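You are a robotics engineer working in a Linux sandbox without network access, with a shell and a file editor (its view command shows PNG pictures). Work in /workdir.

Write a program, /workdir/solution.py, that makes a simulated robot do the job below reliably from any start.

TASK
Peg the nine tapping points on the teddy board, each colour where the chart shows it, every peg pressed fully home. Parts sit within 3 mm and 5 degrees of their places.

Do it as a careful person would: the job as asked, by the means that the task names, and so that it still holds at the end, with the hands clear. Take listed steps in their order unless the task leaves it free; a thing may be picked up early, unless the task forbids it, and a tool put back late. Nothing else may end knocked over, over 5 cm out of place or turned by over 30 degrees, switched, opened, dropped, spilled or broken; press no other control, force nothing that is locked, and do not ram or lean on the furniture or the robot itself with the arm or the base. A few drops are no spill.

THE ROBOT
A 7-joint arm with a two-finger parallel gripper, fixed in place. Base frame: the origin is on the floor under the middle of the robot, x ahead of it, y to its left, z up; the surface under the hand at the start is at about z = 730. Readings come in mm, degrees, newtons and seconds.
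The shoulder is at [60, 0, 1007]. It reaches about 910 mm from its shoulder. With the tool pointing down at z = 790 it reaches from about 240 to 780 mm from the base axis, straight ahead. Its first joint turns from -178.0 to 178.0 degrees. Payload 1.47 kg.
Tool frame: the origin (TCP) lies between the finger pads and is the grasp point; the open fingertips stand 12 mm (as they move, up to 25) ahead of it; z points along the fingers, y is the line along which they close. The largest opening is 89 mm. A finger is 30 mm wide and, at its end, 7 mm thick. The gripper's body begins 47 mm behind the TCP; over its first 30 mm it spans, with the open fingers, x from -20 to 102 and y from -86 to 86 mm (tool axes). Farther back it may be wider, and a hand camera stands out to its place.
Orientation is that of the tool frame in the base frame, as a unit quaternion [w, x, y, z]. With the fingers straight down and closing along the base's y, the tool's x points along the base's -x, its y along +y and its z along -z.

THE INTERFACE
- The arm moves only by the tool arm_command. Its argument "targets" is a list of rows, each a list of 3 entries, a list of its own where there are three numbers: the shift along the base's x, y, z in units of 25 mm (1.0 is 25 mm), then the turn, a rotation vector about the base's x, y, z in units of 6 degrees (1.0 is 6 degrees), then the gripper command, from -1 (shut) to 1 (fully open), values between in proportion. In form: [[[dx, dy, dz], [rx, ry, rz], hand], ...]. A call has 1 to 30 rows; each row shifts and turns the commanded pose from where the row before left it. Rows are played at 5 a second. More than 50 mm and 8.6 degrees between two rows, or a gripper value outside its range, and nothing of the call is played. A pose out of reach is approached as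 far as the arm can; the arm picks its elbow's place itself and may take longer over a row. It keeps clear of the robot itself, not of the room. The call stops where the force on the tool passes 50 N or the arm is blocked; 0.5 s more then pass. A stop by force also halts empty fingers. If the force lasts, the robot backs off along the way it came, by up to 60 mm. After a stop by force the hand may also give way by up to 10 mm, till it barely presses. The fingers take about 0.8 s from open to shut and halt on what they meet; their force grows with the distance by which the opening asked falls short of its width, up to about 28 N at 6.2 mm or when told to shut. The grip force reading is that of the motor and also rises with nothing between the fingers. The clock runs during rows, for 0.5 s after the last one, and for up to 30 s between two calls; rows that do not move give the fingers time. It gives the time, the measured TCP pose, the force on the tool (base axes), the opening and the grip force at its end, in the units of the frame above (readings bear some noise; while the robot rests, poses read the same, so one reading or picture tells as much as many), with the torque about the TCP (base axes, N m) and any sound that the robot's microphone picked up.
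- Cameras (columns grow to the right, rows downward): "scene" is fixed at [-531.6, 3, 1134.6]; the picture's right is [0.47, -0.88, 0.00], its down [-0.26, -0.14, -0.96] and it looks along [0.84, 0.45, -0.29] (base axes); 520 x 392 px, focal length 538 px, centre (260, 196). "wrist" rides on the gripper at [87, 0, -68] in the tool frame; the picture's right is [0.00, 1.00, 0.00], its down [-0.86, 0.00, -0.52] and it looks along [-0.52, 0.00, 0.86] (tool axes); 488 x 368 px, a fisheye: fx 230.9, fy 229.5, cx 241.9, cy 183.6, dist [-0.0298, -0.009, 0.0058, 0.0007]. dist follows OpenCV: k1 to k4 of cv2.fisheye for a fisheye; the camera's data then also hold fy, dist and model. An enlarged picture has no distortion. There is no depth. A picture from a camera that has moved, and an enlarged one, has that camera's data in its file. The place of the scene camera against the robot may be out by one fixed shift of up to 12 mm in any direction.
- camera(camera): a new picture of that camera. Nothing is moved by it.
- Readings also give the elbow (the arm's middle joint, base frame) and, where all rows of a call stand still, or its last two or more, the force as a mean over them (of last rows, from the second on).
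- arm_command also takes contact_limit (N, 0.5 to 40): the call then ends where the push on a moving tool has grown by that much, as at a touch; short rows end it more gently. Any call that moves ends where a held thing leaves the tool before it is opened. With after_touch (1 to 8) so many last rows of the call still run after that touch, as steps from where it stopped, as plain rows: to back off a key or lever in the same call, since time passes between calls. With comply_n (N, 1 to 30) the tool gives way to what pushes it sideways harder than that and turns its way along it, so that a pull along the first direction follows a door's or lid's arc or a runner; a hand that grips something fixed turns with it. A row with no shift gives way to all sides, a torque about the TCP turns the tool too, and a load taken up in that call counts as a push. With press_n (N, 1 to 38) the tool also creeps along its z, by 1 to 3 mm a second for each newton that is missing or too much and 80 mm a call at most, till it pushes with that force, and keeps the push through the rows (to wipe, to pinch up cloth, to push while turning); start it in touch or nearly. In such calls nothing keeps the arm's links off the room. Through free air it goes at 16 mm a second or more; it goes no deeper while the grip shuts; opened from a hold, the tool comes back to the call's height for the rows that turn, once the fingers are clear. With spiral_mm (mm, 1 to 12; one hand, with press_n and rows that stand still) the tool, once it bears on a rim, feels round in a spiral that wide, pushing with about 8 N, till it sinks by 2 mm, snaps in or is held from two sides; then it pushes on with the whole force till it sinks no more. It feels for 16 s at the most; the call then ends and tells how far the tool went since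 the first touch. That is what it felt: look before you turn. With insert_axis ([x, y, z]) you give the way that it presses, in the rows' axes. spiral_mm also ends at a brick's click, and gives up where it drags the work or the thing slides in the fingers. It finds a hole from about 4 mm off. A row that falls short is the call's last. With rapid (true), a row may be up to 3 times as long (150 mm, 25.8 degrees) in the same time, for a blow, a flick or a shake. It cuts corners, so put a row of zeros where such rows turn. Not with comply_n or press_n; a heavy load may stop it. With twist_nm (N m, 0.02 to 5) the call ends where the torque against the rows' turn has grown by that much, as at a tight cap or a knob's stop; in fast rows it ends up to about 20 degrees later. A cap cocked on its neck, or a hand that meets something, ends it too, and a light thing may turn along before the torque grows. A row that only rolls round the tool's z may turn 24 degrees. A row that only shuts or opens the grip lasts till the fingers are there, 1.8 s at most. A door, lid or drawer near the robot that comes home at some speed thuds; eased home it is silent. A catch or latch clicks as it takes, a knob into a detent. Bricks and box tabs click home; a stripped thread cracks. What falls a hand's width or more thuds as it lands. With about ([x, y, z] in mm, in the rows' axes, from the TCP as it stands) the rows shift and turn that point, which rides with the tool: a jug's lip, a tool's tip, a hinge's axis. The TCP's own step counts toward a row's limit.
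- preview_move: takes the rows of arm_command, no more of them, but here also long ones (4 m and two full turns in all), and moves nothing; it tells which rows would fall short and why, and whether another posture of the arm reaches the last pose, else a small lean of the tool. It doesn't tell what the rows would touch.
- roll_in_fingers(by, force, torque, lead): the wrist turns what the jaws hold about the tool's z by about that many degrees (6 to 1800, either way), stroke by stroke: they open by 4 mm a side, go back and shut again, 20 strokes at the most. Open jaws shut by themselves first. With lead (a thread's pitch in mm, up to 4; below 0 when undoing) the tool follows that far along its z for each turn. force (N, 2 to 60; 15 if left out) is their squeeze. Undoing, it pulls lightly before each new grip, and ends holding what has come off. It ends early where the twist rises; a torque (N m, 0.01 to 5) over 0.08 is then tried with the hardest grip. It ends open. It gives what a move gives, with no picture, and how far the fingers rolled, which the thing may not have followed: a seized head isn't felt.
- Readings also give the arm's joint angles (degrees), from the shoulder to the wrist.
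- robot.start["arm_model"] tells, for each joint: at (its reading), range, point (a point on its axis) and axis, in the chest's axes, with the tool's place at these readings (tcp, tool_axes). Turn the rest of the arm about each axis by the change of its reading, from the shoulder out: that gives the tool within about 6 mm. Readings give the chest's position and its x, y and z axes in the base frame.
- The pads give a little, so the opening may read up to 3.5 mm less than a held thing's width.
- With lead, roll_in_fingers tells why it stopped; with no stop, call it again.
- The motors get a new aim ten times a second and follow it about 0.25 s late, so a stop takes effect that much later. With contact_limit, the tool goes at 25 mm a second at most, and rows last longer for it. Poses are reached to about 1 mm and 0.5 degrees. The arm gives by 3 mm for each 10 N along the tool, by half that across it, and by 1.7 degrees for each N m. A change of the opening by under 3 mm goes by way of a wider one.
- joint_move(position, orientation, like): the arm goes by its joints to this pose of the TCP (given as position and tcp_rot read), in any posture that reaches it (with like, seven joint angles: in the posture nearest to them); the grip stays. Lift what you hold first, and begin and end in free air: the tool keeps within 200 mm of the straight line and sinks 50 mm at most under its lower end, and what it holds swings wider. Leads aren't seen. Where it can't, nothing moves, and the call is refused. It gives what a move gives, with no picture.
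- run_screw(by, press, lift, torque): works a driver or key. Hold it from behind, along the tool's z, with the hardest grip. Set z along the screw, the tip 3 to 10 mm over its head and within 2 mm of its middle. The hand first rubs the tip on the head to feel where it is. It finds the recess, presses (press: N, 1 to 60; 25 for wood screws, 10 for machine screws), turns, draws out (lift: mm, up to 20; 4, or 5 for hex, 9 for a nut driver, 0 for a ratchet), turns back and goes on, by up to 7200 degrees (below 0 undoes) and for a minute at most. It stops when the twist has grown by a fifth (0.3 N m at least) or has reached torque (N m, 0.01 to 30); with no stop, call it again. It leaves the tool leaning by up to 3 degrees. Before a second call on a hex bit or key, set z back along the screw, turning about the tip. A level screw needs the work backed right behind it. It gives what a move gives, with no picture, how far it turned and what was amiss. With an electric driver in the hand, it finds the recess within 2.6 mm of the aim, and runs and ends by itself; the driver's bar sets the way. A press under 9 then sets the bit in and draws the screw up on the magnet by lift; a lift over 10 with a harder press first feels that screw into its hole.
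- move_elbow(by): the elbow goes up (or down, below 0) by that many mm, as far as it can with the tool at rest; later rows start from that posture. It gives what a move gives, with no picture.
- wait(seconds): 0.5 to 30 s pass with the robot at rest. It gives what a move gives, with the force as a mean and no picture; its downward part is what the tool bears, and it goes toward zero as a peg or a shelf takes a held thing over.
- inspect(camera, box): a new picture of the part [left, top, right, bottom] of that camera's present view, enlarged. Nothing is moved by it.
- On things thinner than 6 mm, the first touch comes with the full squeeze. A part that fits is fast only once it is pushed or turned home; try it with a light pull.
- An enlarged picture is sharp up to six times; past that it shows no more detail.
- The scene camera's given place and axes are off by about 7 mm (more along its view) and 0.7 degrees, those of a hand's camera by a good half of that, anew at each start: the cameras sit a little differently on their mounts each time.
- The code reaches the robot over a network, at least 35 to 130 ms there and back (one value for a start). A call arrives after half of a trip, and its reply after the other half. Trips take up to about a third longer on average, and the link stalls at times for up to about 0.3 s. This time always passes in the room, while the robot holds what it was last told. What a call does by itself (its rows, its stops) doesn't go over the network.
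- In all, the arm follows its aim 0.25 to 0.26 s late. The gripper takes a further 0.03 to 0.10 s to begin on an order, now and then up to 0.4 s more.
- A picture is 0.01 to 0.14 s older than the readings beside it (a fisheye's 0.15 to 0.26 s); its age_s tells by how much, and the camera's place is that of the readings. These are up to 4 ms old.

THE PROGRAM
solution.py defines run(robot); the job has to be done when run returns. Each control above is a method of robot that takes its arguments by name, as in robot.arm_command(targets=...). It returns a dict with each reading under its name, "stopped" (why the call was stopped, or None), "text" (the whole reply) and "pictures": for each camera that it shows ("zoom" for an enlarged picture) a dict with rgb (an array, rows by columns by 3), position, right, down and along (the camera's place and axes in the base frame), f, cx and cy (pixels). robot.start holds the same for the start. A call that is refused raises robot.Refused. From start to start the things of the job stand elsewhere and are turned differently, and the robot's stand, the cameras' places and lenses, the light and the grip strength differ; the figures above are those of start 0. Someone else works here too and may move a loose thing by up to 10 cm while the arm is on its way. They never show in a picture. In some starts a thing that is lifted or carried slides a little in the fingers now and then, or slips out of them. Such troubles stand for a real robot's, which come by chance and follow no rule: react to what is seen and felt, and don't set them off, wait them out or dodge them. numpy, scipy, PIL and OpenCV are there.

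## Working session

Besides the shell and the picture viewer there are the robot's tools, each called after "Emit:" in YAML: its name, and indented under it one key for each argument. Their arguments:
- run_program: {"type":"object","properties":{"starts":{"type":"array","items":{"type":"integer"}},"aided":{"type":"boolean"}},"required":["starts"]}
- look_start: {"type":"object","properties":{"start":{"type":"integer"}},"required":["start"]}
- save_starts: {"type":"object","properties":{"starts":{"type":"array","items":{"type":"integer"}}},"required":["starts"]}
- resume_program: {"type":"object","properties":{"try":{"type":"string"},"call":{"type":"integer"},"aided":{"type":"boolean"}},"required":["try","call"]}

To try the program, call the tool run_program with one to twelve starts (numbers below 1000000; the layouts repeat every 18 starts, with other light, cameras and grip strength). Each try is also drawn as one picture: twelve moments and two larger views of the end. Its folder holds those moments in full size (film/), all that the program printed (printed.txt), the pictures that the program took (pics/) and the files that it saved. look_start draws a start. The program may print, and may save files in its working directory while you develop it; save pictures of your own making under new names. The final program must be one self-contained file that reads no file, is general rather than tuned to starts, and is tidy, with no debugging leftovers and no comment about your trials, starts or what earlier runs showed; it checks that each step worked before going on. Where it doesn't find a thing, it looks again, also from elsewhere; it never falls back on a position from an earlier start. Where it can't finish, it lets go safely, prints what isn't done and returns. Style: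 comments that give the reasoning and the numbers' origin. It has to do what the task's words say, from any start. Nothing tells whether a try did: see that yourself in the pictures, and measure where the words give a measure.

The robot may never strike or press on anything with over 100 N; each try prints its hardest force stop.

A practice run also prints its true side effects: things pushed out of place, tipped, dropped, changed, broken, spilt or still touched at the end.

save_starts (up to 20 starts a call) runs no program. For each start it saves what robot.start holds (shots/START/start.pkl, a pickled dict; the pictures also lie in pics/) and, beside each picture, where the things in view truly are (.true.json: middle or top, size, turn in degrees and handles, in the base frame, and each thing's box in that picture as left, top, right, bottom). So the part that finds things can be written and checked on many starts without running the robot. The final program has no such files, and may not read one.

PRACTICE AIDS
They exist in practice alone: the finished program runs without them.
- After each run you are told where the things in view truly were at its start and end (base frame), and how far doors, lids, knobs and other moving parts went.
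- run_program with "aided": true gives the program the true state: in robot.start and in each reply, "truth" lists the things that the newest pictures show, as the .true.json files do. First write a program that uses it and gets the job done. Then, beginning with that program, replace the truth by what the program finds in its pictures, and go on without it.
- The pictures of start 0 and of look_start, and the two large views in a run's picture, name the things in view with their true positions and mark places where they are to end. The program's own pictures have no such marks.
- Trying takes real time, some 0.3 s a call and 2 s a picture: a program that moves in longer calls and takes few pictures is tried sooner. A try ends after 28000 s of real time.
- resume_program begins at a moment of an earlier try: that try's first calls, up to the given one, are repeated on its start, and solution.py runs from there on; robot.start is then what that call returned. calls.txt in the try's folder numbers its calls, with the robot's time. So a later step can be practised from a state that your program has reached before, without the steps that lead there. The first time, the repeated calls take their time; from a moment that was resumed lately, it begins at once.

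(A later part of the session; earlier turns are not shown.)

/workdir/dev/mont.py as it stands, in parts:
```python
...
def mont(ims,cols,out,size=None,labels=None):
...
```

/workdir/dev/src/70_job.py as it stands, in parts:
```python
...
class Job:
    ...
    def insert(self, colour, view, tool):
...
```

```bash
cd /workdir; f=runs/010_start4/log.txt; grep -n "^= prepare" $f | cut -c1-900; grep "~ spot\|~ possible" $f | head -12 | cut -c1-150; n=$(grep -n "^peg_in" $f | sed -n 1p | cut -d: -f1); sed -n "$n,+48p" $f | cut -c1-210; n=$(grep -n "^check_board" $f | sed -n 1p | cut -d: -f1); sed -n "$n,+16p" $f | cut -c1-150
```

```text
54:= prepare ([459.8, 250.9, 756.8], 270.0, [-3.0, 0.1, 5.8, 0.2, -0.1, 0.3], 6, {'red': 'err [-0.3, 0.5, -0.6] tilt 0.6/0', 'orange': 'err [0.2, 1.1, 0.2] tilt 1.5/0', 'yellow': 'err [-0.4, 1.4, 0.1] tilt 2.3/0', 'green': 'err [-0.3, 1.1, 0.7] tilt 0.8/0', 'blue': 'err [-0.5, 0.5, 1.1] tilt 2.5/0', 'purple': 'err [0.0, 1.2, -0.3] tilt 0.9/0', 'pink': 'err [-0.1, 0.5, -0.6] tilt 0.8/0', 'white': 'err [-0.4, 1.3, 0.0] tilt 2.8/0', 'black': 'err [-0.4, 0.9, -0.1] tilt 0.8/0'})
  ~ spot_board (0.77, [469.9, 228.0, 757.0], np.int64(270))
  ~ spot_board (0.84, [457.9, 256.0, 757.0], np.int64(270))
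  ~ spot_board (0.86, [461.2, 251.3, 757.0], np.int64(270))
  ~ possible_pegs ('red', [(0.33, [233.4, -53.2, -2.5], 0)])
  ~ possible_pegs ('orange', [(0.37, [-156.1, -154.5, -1.6], 1)])
  ~ possible_pegs ('yellow', [(0.29, [258.8, 148.5, -1.7], 2)])
  ~ possible_pegs ('green', [(0.19, [-172.1, 109.9, 4.9], 0)])
  ~ possible_pegs ('blue', [(0.24, [-134.9, -21.2, -0.8], 2)])
  ~ possible_pegs ('purple', [(0.31, [228.8, 99.2, -2.2], 0)])
  ~ possible_pegs ('pink', [(0.17, [258.4, 1.9, -2.4], 0)])
  ~ possible_pegs ('white', [(0.24, [-223.1, 2.8, -1.8], 2)])
  ~ possible_pegs ('black', [(0.32, [-167.9, 192.8, -1.9], 0), (0.11, [-249.1, 284.1, -24.7], 77), (0.1, [-248.9, 268.0, -24.3], 90)])
peg_in red cpu 21
locate red cpu 21
   #37 t79 9 [174.8, -203.9, -106.3]  -> [435.1, 40.0, 874.4] F [0.68, -0.49, -0.06] gap 25.8  
   #38 inspect
   #39 t83 17 [38.8, -93.6, -41.7]  -> [475.1, -53.0, 831.8] F [-0.46, 0.05, -0.23] gap 25.8  
   #40 inspect
  ~ possible_pegs ('red', [(0.34, [233.3, -53.2, -1.9], 0)])
= locate ('red', [233.3, -53.2, -1.9], 'err [-0.2, 0.6, -0.1] tilt 0.6/0')
  ~ plan ('red', 0.1, True)
grasp red cpu 21
   #41 t87 12 [-67.4, 72.7, -13.0]  -> [408.2, 20.7, 818.5] F [-0.07, 0.06, 0.02] gap 25.8  
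   #42 inspect
  ~ fit red 3 0.36 [-0.1, 0.0, -0.2] 0.6
  ~ fit red 1 0.4 [-0.2, -0.4, -0.4] 0.9
   #43 t88 3 [-0.5, -1.1, -20.9]  -> [406.1, 20.1, 798.3] F [0.5, -0.5, 0.0] gap 25.8  
   #44 t90 2 [1.3, -0.4, -0.5]  -> [408.7, 19.1, 797.4] F [-0.1, -0.2, 0.3] gap 25.8  
   #45 t90 2 [-0.8, 0.4, 0.2]  -> [408.6, 19.6, 797.5] F [-0.8, -0.6, -0.7] gap 25.8  
   #46 t92 2 [-0.7, 0.0, 0.1]  -> [408.5, 19.6, 797.4] F [-0.3, 0.3, -0.7] gap 25.8  
   #47 t94 9 [-0.7, -0.0, -23.8] {'contact_limit': 4} -> [406.5, 19.5, 773.7] F [-0.7, -0.5, 0.3] gap 25.8  
   #48 t95 2 [1.0, 0.1, -0.1]  -> [407.8, 19.4, 773.5] F [-0.2, 0.9, -0.5] gap 25.8  
   #49 t96 3 [0.0, 0.0, 0.0]  -> [407.7, 19.4, 773.5] F [0.03, -0.11, 0.15] gap 17.7  
= grasp ('red', [0.2, -0.0, 18.9], 8.2, 'lean 7', [6.7, 3.2, -1.5, 150.2, -10.9, 31.2, -43.6])
lift  cpu 21
   #50 t98 6 [0.0, 0.0, 14.0] {'contact_limit': 10} -> [407.7, 19.6, 786.8] F [0.2, -0.2, -0.2] gap 17.7  
   #51 t100 4 [0.0, 0.0, 45.8]  -> [407.5, 19.4, 834.1] F [-0.3, -0.4, -0.4] gap 17.7  
carry red cpu 21
   #52 t102 10 [3.5, 320.6, -1.5]  -> [410.3, 341.4, 831.7] F [0.37, 0.61, 0.1] gap 17.7  
   #53 inspect
  ~ fit_held (0.29, [0.1, -0.5, 0.0], 2.1)
= carry ('red', [0.3, -0.5, 18.9], 6.1, 'err [-0.2, 0.6, -0.0] tilt 1.3/0')
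insert red cpu 22
   #54 t104 3 [0.7, -2.4, -27.1] {'contact_limit': 5} -> [411.0, 338.4, 804.3] F [-0.1, 0.1, 0.2] gap 17.7  
   #55 t105 2 [0.0, 0.5, 0.3]  -> [411.0, 338.4, 804.4] F [0.1, -0.3, 0.0] gap 17.7  
   #56 t106 2 [0.0, 0.5, 0.2]  -> [410.4, 339.1, 805.5] F [-0.2, -0.3, -0.2] gap 17.7  
   #57 t107 2 [0.5, -0.0, -0.7]  -> [411.8, 339.0, 804.3] F [-0.2, -0.3, -0.3] gap 17.7  
   #58 t110 8 [0.0, 0.0, -10.0] {'contact_limit': 4} -> [411.4, 339.3, 796.0] F [0.1, 0.7, 2.0] gap 17.7 stopped in row 8: the force on the tool changed by as much as was asked; the commanded pose now lies on t
press red cpu 22
   #59 t112 7 [0.0, 0.0, 0.0] {'press_n': 11} -> [411.5, 339.5, 786.5] F [-2.27, -2.28, 6.15] gap 17.7  heard: snap
let_go  cpu 22
   #60 t113 2 [0.0, 0.0, 1.4]  -> [411.4, 339.5, 786.5] F [-1.8, -1.5, 5.2] gap 17.7  
   #61 t115 3 [0.0, 0.0, 0.0]  -> [411.4, 339.5, 786.5] F [0.01, -0.23, 0.15] gap 24.8  
   #62 t116 5 [-0.0, 0.0, 18.0]  -> [411.5, 339.1, 801.4] F [-0.2, 0.1, 0.1] gap 24.8  
   #63 t117 2 [0.0, 0.0, 19.3]  -> [409.7, 339.7, 821.0] F [-0.2, -0.3, 0.3] gap 24.8  
  ~ plan ('orange', 0.0, True)
peg_in orange cpu 22
locate orange cpu 22
   #64 t120 6 [-110.8, 26.7, 24.3]  -> [302.9, 365.9, 845.7] F [-0.53, -0.02, 0.1] gap 24.8  
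   #65 inspect
   #66 t122 8 [-93.5, -11.0, -28.6]  -> [206.8, 355.4, 817.9] F [0.01, -0.46, 0.26] gap 24.8  
check_board  cpu 35
   #360 t579 6 [-75.7, 33.4, 147.5]  -> [446.0, 228.1, 966.8] F [-0.41, 0.07, 0.09] gap 25.5  
   #361 inspect
   #362 t582 11 [92.5, -63.8, -35.2]  -> [538.1, 165.2, 932.0] F [0.11, 0.02, 0.0] gap 25.5  
   #363 inspect
  ~ fit black 2 0.09 [0.4, -1.9, -1.2] 20.7
  ~ fit blue 2 0.3 [-0.0, 0.2, 2.1] 2.2
  ~ fit green 2 0.17 [0.4, 0.2, -0.4] 1.7
  ~ fit orange 2 0.16 [0.0, 0.2, 2.1] 5.6
  ~ fit pink 2 0.23 [0.4, 0.0, 1.7] 10.9
  ~ fit purple 2 0.23 [-0.0, 0.2, 3.5] 6.9
  ~ fit red 2 0.17 [-0.2, -0.4, 1.1] 2.9
  ~ fit white 2 0.31 [0.2, -0.0, 1.1] 0.3
  ~ fit yellow 2 0.26 [-0.3, 0.2, 2.3] 4.5
  ~ plan ('orange', 0.0, True)
peg_in orange cpu 36
locate orange cpu 36
```

```bash
cd /workdir; for s in 4 9; do f=runs/010_start$s/log.txt; n=$(grep -n "^check_board" $f | sed -n 1p | cut -d: -f1); head -$n $f | grep -A1 -B1 "^press\|spiral" | grep "#" | cut -c1-170| sed 's/stopped in row/S/; s/: the force on.*//' ; done; grep -o "stopped in row 8: the force.*" runs/010_start4/log.txt | head -1;  python3 - <<'E'
import pickle,cv2,sys
sys.path.insert(0,'dev'); from mont import mont
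D=pickle.load(open('runs/010_start4/log.pkl','rb'))
mont([cv2.imdecode(p['pic']['rgb'],1)[:,:,::-1] for p in D['pics'] if p['n'] in (42,53,361,363,365,367)],3,'dev/t.png')
E
```

```text
   #58 t110 8 [0.0, 0.0, -10.0] {'contact_limit': 4} -> [411.4, 339.3, 796.0] F [0.1, 0.7, 2.0] gap 17.7 S 8
   #59 t112 7 [0.0, 0.0, 0.0] {'press_n': 11} -> [411.5, 339.5, 786.5] F [-2.27, -2.28, 6.15] gap 17.7  heard: snap
   #85 t148 8 [0.0, 0.0, -10.0] {'contact_limit': 4} -> [572.7, 250.4, 796.3] F [-0.8, -1.8, 3.3] gap 18.1  
   #86 t150 7 [0.0, 0.0, 0.0] {'press_n': 11} -> [572.5, 250.5, 787.1] F [-2.7, -1.78, 6.04] gap 18.1  heard: snap
   #112 t185 8 [0.0, 0.0, -10.0] {'contact_limit': 4} -> [545.9, 277.0, 800.6] F [0.2, 0.8, 0.9] gap 17.5 S 8
   #113 t189 3 [0.0, 0.0, 0.0] {'press_n': 5, 'spiral_mm': 5} -> [546.0, 277.7, 792.8] F [0.18, 1.19, 4.01] gap 17.5 S 3: it sank and bears again, or is held
   #114 t191 7 [0.0, 0.0, 0.0] {'press_n': 11} -> [546.1, 278.0, 790.2] F [-3.63, -2.11, 8.79] gap 17.5  
   #141 t229 8 [0.0, 0.0, -10.0] {'contact_limit': 4} -> [529.1, 199.2, 798.8] F [-0.2, 0.6, 1.2] gap 18.0 S 8
   #142 t246 3 [0.0, 0.0, 0.0] {'press_n': 5, 'spiral_mm': 5} -> [523.7, 197.0, 793.8] F [0.49, 0.21, 4.72] gap 17.5  the tool went since the first touch: [-5.3, -2.1, -5
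   #143 t248 7 [0.0, 0.0, -6.6] {'contact_limit': 6} -> [525.3, 200.0, 790.1] F [3.7, -0.2, 10.1] gap 17.5  
   #169 t284 8 [0.0, 0.0, -10.0] {'contact_limit': 4} -> [499.0, 283.9, 800.8] F [-0.6, 0.6, 1.0] gap 17.7 S 8
   #170 t287 3 [0.0, 0.0, 0.0] {'press_n': 5, 'spiral_mm': 5} -> [499.2, 285.2, 793.0] F [-0.06, 0.64, 3.08] gap 17.7 S 3: it sank and bears again, or is hel
   #171 t289 7 [0.0, 0.0, 0.0] {'press_n': 11} -> [499.3, 285.0, 788.0] F [-3.08, -1.92, 8.35] gap 17.7  heard: snap
   #199 t329 8 [0.0, 0.0, -10.0] {'contact_limit': 4} -> [485.5, 249.1, 797.2] F [-1.0, 1.5, 2.5] gap 17.4  
   #200 t331 7 [0.0, 0.0, 0.0] {'press_n': 11} -> [485.6, 249.6, 788.9] F [-1.2, -0.45, 6.32] gap 17.4  heard: snap
   #228 t370 8 [0.0, 0.0, -10.0] {'contact_limit': 4} -> [449.3, 250.4, 796.7] F [0.3, 0.2, -0.1] gap 17.7 S 8
   #229 t380 3 [0.0, 0.0, 0.0] {'press_n': 5, 'spiral_mm': 5} -> [449.3, 251.0, 790.2] F [-0.23, -0.27, 4.35] gap 17.7 S 3: it sank and bears again, or is he
   #230 t382 7 [0.0, 0.0, 0.0] {'press_n': 11} -> [449.9, 251.2, 786.3] F [-2.26, -2.1, 9.16] gap 17.7  heard: snap
   #255 t415 2 [-0.4, 0.2, 0.0]  -> [421.0, 283.7, 796.6] F [0.3, 0.5, 0.1] gap 18.0  
   #256 t417 7 [0.0, 0.0, 0.0] {'press_n': 11} -> [421.2, 283.7, 786.7] F [-2.33, -1.39, 5.83] gap 18.0  heard: snap
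   #282 t456 8 [0.0, 0.0, -10.0] {'contact_limit': 4} -> [384.2, 207.4, 798.7] F [-0.2, 0.2, -0.1] gap 17.6 S 7
   #283 t466 3 [0.0, 0.0, 0.0] {'press_n': 5, 'spiral_mm': 5} -> [383.3, 208.3, 788.1] F [-0.87, 0.59, 4.16] gap 17.6 S 3: it sank and bears again, or is hel
   #284 t468 7 [0.0, 0.0, 0.0] {'press_n': 11} -> [383.3, 208.5, 786.8] F [-3.03, -2.41, 10.41] gap 17.6  
   #335 t542 8 [0.0, 0.0, -10.0] {'contact_limit': 4} -> [522.6, 199.9, 800.9] F [0.1, -0.1, -0.3] gap 17.3  
   #336 t544 7 [0.0, 0.0, 0.0] {'press_n': 11} -> [523.1, 200.1, 795.2] F [-4.21, -1.28, 8.75] gap 17.3  
   #354 t569 7 [0.0, 0.0, 0.0] {'press_n': 11} -> [521.2, 195.5, 790.0] F [-5.34, -2.47, 9.86] gap 18.2  
   #79 t131 8 [0.0, 0.0, -10.0] {'contact_limit': 4} -> [350.4, 571.9, 797.2] F [-1.2, 0.6, 2.7] gap 17.5  
   #80 t133 7 [0.0, 0.0, 0.0] {'press_n': 11} -> [350.2, 572.2, 787.7] F [-0.36, -2.69, 5.89] gap 17.5  heard: snap
   #108 t174 2 [-0.3, 0.2, 0.0]  -> [325.7, 543.0, 794.7] F [-0.9, 0.0, 2.6] gap 17.6  
   #109 t176 7 [0.0, 0.0, 0.0] {'press_n': 11} -> [325.4, 543.3, 785.8] F [-2.19, -1.59, 5.78] gap 17.6  heard: snap
   #136 t214 8 [0.0, 0.0, -10.0] {'contact_limit': 4} -> [406.8, 522.2, 797.6] F [-1.3, -1.3, -1.0] gap 18.0 S 8
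   #137 t224 3 [0.0, 0.0, 0.0] {'press_n': 5, 'spiral_mm': 5} -> [406.3, 521.0, 789.4] F [-0.32, -0.89, 4.35] gap 17.7 S 3: it sank and bears again, or is he
   #138 t226 7 [0.0, 0.0, 0.0] {'press_n': 11} -> [406.3, 521.5, 785.7] F [-2.61, -3.8, 8.57] gap 17.7  heard: snap
   #163 t264 8 [0.0, 0.0, -10.0] {'contact_limit': 4} -> [315.2, 500.0, 798.1] F [-0.3, -0.1, -0.3] gap 17.6 S 7
   #164 t267 3 [0.0, 0.0, 0.0] {'press_n': 5, 'spiral_mm': 5} -> [315.1, 499.6, 790.8] F [-0.83, -1.09, 3.06] gap 17.6 S 3: it sank and bears again, or is he
   #165 t269 7 [0.0, 0.0, 0.0] {'press_n': 11} -> [315.2, 499.7, 789.9] F [-1.74, -4.58, 10.25] gap 17.6  
   #189 t304 2 [-0.1, 0.4, 0.0]  -> [350.6, 484.4, 795.5] F [0.1, 1.6, 3.2] gap 17.6  
   #190 t306 7 [0.0, 0.0, 0.0] {'press_n': 11} -> [350.4, 484.6, 786.5] F [-0.2, 0.77, 6.11] gap 17.6  heard: snap
   #214 t341 8 [0.0, 0.0, -10.0] {'contact_limit': 4} -> [345.4, 440.5, 794.0] F [-0.8, -0.3, -0.1] gap 18.0  
   #215 t343 7 [0.0, 0.0, 0.0] {'press_n': 11} -> [345.7, 440.3, 787.9] F [-1.84, -3.25, 8.09] gap 18.0  
   #237 t384 3 [8.4, 7.5, -38.2] {'contact_limit': 5} -> [324.8, 426.5, 800.0] F [-0.4, 0.1, 1.3] gap 17.6 S 2
   #238 t391 3 [0.0, 0.0, 0.0] {'press_n': 5, 'spiral_mm': 5} -> [321.6, 425.7, 792.1] F [-0.33, -0.9, 4.33] gap 17.6 S 3: it sank and bears again, or is hel
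   #261 t427 8 [0.0, 0.0, -10.0] {'contact_limit': 4} -> [397.3, 386.1, 793.4] F [-0.5, -0.1, 2.1] gap 17.8  
   #262 t429 7 [0.0, 0.0, 0.0] {'press_n': 11} -> [397.3, 386.0, 783.7] F [-1.7, -1.66, 5.51] gap 17.8  heard: snap
   #308 t496 7 [0.0, 0.0, 0.0] {'press_n': 11} -> [313.4, 498.9, 785.0] F [-1.81, -3.75, 8.67] gap 18.0  heard: snap
   #322 t517 7 [0.0, 0.0, 0.0] {'press_n': 11} -> [317.6, 420.0, 786.9] F [-2.85, -5.98, 7.81] gap 18.1  heard: snap
   #364 t581 2 [-0.3, 0.2, 0.0]  -> [263.5, 408.3, 793.1] F [0.1, -0.4, 0.2] gap 17.7  
   #365 t583 7 [0.0, 0.0, 0.0] {'press_n': 11} -> [263.2, 408.8, 787.0] F [-1.26, -1.8, 7.61] gap 17.7  heard: snap
stopped in row 8: the force on the tool changed by as much as was asked; the commanded pose now lies on the row's line, as far along as the tool got 
```

View /workdir/dev/t.png

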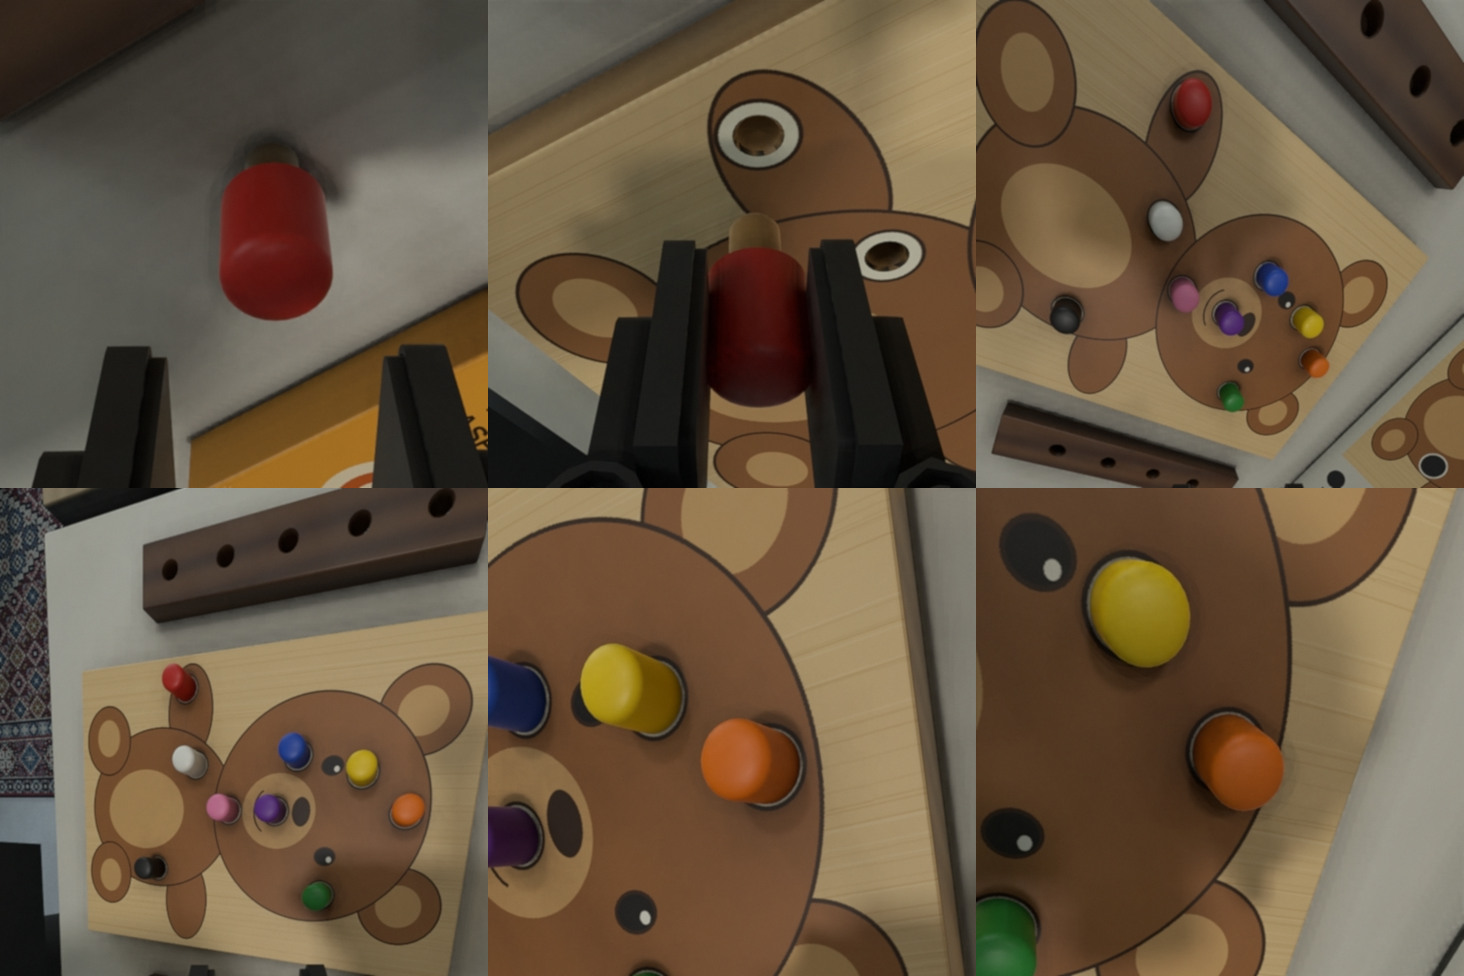

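```bash
cd /workdir; ls; ls dev dev/src runs; wc -l dev/src/*.py; cat dev/build.sh; cat dev/src/00_head.py dev/src/10_arm.py
```

```text
dev
pics
runs
shots
solution.py
start0
dev:
base.py
build.sh
cal.pkl
collect.py
ex1.py
ex2.py
ex3.py
ex4.py
grid.py
kin.py
list.py
maps.pkl
mont.py
off.py
sheet.py
sheet_scene0.png
sheet_scene1.png
sheet_wrist0.png
sheet_wrist1.png
showlog.py
spy.py
src
t.png
t1.py
t10.py
t11.py
t2.py
t3.py
t4.py
t5.py
t6.py
t7.py
t8.py
t9.py
t9b.py

dev/src:
00_head.py
10_arm.py
20_space.py
30_camera.py
40_board.py
45_chart.py
50_pegs.py
60_plan.py
70_job.py

runs:
002_start17
004_start17
005_start1
006_start9
007_start21
008_start11
008_start13
008_start16
009_start0
009_start1
009_start10
009_start14
009_start15
009_start17
009_start29
009_start3
009_start4
009_start5
009_start7
009_start8
010_start4
010_start9
  118 dev/src/00_head.py
  148 dev/src/10_arm.py
  195 dev/src/20_space.py
   89 dev/src/30_camera.py
  122 dev/src/40_board.py
  105 dev/src/45_chart.py
  167 dev/src/50_pegs.py
  145 dev/src/60_plan.py
  364 dev/src/70_job.py
 1453 total
#!/bin/bash
cd /workdir; if [ "$1" = final ]; then cat dev/src/*.py > solution.py; else cat dev/src/*.py dev/spy.py > solution.py; fi; python3 -m pyflakes solution.py 2>/dev/null; python3 -c "compile(open('solution.py').read(),'s','exec')"; wc -l solution.py
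"""Peg the nine tapping points of the teddy board as the chart shows them.

The hand camera is calibrated on the board's white rings, the chart is read,
and each peg is found, measured, gripped by its head and pressed in till it
snaps.  Grips and paths are picked by a search against a model of the hand
and of what stands on the table.  Units: mm, degrees, newtons; base frame.
"""
from collections import namedtuple

import cv2
import numpy as np
from scipy.optimize import least_squares, linear_sum_assignment, minimize
from scipy.spatial.transform import Rotation

# ----------------------------------------------------------------- the things
# Sizes as measured in rectified pictures.  Board axes: origin in the middle of
# its top, y toward the bear's head, z up.
TABLE_Z = 730.0                     # from the task; refined by the calibration
BOARD = np.array([220.0, 300.0, 27.0])
STRIP = np.array([44.0, 230.0, 20.0])
POINTS = {
    "top of the head": (0, 112), "eyebrow": (-25, 83), "side of the eye": (57, 62),
    "under the eye": (-37, 39), "under the nose": (0, 25), "chin": (0, -11),
    "collarbone": (-33, -40), "side of the paw": (-87, -50), "under the arm": (47, -74)}
HEAD_R, HEAD_L, STEM_R, STEM_L = 9.0, 22.0, 5.0, 14.0
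DOME = 5.0                          # radius of the rounded edge at the head's top
TIP = HEAD_L / 2 + STEM_L           # from the middle of the head to the stem's end
CHART = np.array([420.0, 100.0, 297.0])     # an A3 sheet, and room for the prop behind it
CHART_LEAN = 30.0

X, Y, UP = np.eye(3)
FINGERS_DOWN = np.diag([-1.0, 1.0, -1.0])

# A peg is the middle of its head and the unit axis from there to its stem.
Peg = namedtuple("Peg", "head axis")
Box = namedtuple("Box", "middle axes half corner", defaults=[0.0])    # corner: radius in plan


class Trouble(Exception):
    """A step did not work; the caller looks again and tries anew."""


# ------------------------------------------------------------------- geometry
def norm(v):
    return np.sqrt(dot(v, v))


def unit(v):
    v = np.asarray(v, float)
    return v / np.maximum(norm(v), 1e-9)[..., None]


def dot(a, b):
    return np.einsum("...i,...i", a, b)


def angle(a, b):
    """Angle between unit vectors."""
    return np.degrees(np.arccos(np.clip(dot(a, b), -1, 1)))


def rotation(vector):
    """Rotation matrices from rotation vectors in degrees."""
    return Rotation.from_rotvec(np.array(vector, float), degrees=True).as_matrix()


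def turn(axis, degrees):
    return rotation(np.multiply.outer(degrees, axis))


def turn_between(start, end):
    """Rotation vector, in base axes, from one orientation to another."""
    return Rotation.from_matrix(end @ np.swapaxes(start, -1, -2)).as_rotvec(degrees=True)


def apply(matrices, vectors):
    return (matrices @ np.asarray(vectors, float)[..., None])[..., 0]


def across(axis):
    """Two unit vectors square to an axis and to each other, the first level."""
    first = unit(np.cross(UP, axis) + 1e-7 * np.cross(X, axis))
    return first, np.cross(axis, first)


def grid(*ranges):
    """All combinations of the given values, one array for each range."""
    return [a.ravel() for a in np.meshgrid(*[np.asarray(r, float) for r in ranges], indexing="ij")]


def orientation(lean, spin):
    """Tool orientation: fingers down, spun about the vertical, then leant."""
    return rotation(lean) @ turn(UP, spin) @ FINGERS_DOWN


def lean_and_spin(tool):
    lean = unit(np.cross(-UP, tool[:, 2])) * angle(-UP, tool[:, 2])
    level = rotation(-lean) @ tool @ FINGERS_DOWN
    return lean, np.degrees(np.arctan2(level[1, 0], level[0, 0]))


def climb(score, start, spread, rounds=9, count=160):
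    """Random search that narrows down on the best of its tries.  score(x, part)
    rates rows of parameters; `part` falls from 1 to 0 as the search narrows."""
    random = np.random.default_rng(0)
    best = np.array(start, float)
    for part in np.linspace(1, 0, rounds):
        tries = best + random.normal(size=(count, len(best))) * spread * 0.07 ** (1 - part)
        tries[0] = best
        best = tries[np.argsort(-score(tries, part))[:6]].mean(0)
    return score(best[None], 0)[0], best


def beyond(value, low, high):
    """How far a value lies outside a range."""
    return np.maximum(0, np.maximum(low - value, value - high))


# -------------------------------------------------------------------- the arm
FULL_GAP = 89.0
ROW_MM, ROW_DEG = 45.0, 8.2         # a little under the limits of a row


class Arm:
    """Moves the robot, and tells in closed form which poses it can take."""

    def __init__(self, robot):
        self.robot, self.reading = robot, robot.start
        self.grip = 2 * self.gap / FULL_GAP - 1
        self.snapped = False
        model = robot.start["arm_model"]
        point, axis = np.array(model["point"]), unit(model["axis"])
        self.shoulder = (np.array(robot.start["chest position"])
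                         + point[1] @ np.array(robot.start["chest axes"]))
        upper, fore = point[3] - point[1], point[4] - point[3]
        hand = np.array(model["tcp"]) - point[4]
        self.upper, self.fore = norm(upper), norm(fore)
        # Both long links stand at an angle to their roll axes.
        self.upper_kink, self.fore_kink = angle(unit(upper), axis[2]), angle(unit(fore), axis[4])
        self.hand_along, self.hand_aside = hand @ axis[6], norm(np.cross(hand, axis[6]))

    @property
    def place(self):
        return np.array(self.reading["position"], float)

    @property
    def tool(self):
        w, x, y, z = self.reading["tcp_rot"]
        return Rotation.from_quat([x, y, z, w]).as_matrix()

    @property
    def gap(self):
        return self.reading["finger_gap"]

    @property
    def force(self):
        return np.array(self.reading.get("mean force", self.reading["contact_force"]), float)

    def joints(self, places, tools):
        """Joint angles with the elbow straight up (third joint at zero).

        The wrist lies beside the tool's axis, on the side that the forearm
        comes from, so wrist and forearm are found in turns.  A pose out of
        reach comes out with the elbow fully stretched.
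        """
        z = tools[:, :, 2]
        behind = places - self.hand_along * z - self.shoulder
        forearm = unit(behind * [1, 1, 0])
        for _ in range(8):
            aside = unit(forearm - dot(forearm, z)[:, None] * z)
            wrist = behind - self.hand_aside * aside
            span, out = norm(wrist), unit(wrist * [1, 1, 0])
            bend = np.arccos(np.clip((span ** 2 - self.upper ** 2 - self.fore ** 2)
                                     / (2 * self.upper * self.fore), -1, 1))
            rise = np.arctan2(self.fore * np.sin(bend), self.upper + self.fore * np.cos(bend))
            q2 = angle(unit(wrist), UP) - np.degrees(rise) - self.upper_kink
            q4 = np.degrees(bend) + self.upper_kink + self.fore_kink
            pitch = np.radians(q2 + q4)[:, None]
            forearm = out * np.sin(pitch) + UP * np.cos(pitch)

        def about(axis, a, b):
            return np.degrees(np.arctan2(dot(np.cross(a, b), axis), dot(a, b)))

        return np.stack([about(UP, X, out), q2, 0 * q2, q4,
                         about(forearm, np.cross(UP, out), np.cross(forearm, z)),
                         angle(forearm, z), about(z, aside, tools[:, :, 0])], 1)

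    def strain(self, places, tools):
        """Cost of the postures: 0 at ease, infinite near a joint's end, a
        stretched elbow (23 degrees) or a straight wrist."""
        q1, q2, _, q4, q5, q6, q7 = self.joints(places, tools).T
        cost = ((beyond(q4, 62, 155) / 14) ** 2 + (beyond(q6, 35, 130) / 16) ** 2
                + (beyond(q5, -50, 50) / 45) ** 2 + (beyond(q7, -100, 100) / 45) ** 2)
        unfit = (beyond(q1, -165, 165) + beyond(q2, -100, 105) + beyond(q4, 38, 174)
                 + beyond(q5, -115, 115) + beyond(q6, 14, 160) + beyond(q7, -158, 158))
        return np.where(unfit > 0, np.inf, cost)

    def sweep(self, start, end):
        """Poses a row apart from one pose to another.  The spin goes the way
        round that never points the camera at the shoulder, for there the last
        joint has its end."""
        leans, spins = [], []
        for place, tool in (start, end):
            lean, spin = lean_and_spin(tool)
            away = place - self.shoulder
            heading = np.degrees(np.arctan2(away[1], away[0]))
            leans.append(lean)
            spins.append(heading - (heading - spin) % 360)
        turning = abs(spins[1] - spins[0]) + norm(leans[1] - leans[0])
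        rows = int(max(norm(end[0] - start[0]) / ROW_MM, turning / ROW_DEG)) + 1
        part = np.arange(1, rows + 1) / rows
        return (start[0] + np.outer(part, end[0] - start[0]),
                orientation(leans[0] + np.outer(part, leans[1] - leans[0]),
                            spins[0] + part * (spins[1] - spins[0])))

    def play(self, shifts, turns, rest=1, **options):
        """Plays rows, then some of rest; tells whether all of them ran."""
        rows = [[[float(v) for v in s / 25], [float(v) for v in t / 6], self.grip]
                for s, t in zip(shifts, turns)] + [[[0, 0, 0], [0, 0, 0], self.grip]] * rest
        for first in range(0, len(rows), 30):
            self.reading = self.robot.arm_command(targets=rows[first:first + 30], **options)
            self.snapped |= "snap" in self.reading["text"]
            if self.reading["stopped"]:
                return False
        return True

    def follow(self, places, tools, **options):
        return self.play(np.diff(np.vstack([self.place, places]), axis=0),
                         turn_between(np.concatenate([[self.tool], tools[:-1]]), tools), **options)

    def shift(self, by, turning=np.zeros(3), step=20.0, **options):
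        rows = int(max(norm(by) / step, norm(turning) / ROW_DEG)) + 1
        return self.play([by / rows] * rows, [turning / rows] * rows, **options)

    def move(self, place, tool, **options):
        return self.shift(place - self.place, turn_between(self.tool, tool), **options)

    def settle(self, place, tool):
        """Friction leaves a pose up to 1 mm off; small steps take most of it out."""
        for _ in range(3):
            if norm(place - self.place) < 0.5 and norm(turn_between(self.tool, tool)) < 0.6:
                break
            self.shift(0.8 * (place - self.place), 0.8 * turn_between(self.tool, tool))

    def aim_fingers(self, gap):
        """Sets the opening for the rows that follow."""
        self.grip = float(np.clip(2 * gap / FULL_GAP - 1, -1, 1))

    def set_fingers(self, gap):
        self.aim_fingers(gap)
        self.play([], [], rest=3)

    def raise_elbow(self):
        """In free air: goes back to the posture that the plans assume, where
        the robot has drifted from it or began in another."""
        wanted = self.joints(self.place[None], self.tool[None])[0]
        if np.abs(wanted - self.reading["joint angles"]).max() < 40:
            return
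        x, y, z, w = (float(v) for v in Rotation.from_matrix(self.tool).as_quat())
        try:
            self.reading = self.robot.joint_move(
                position=self.place.tolist(), orientation=[w, x, y, z], like=wanted.tolist())
        except self.robot.Refused:
            pass                    # the present posture still works, if less well
```

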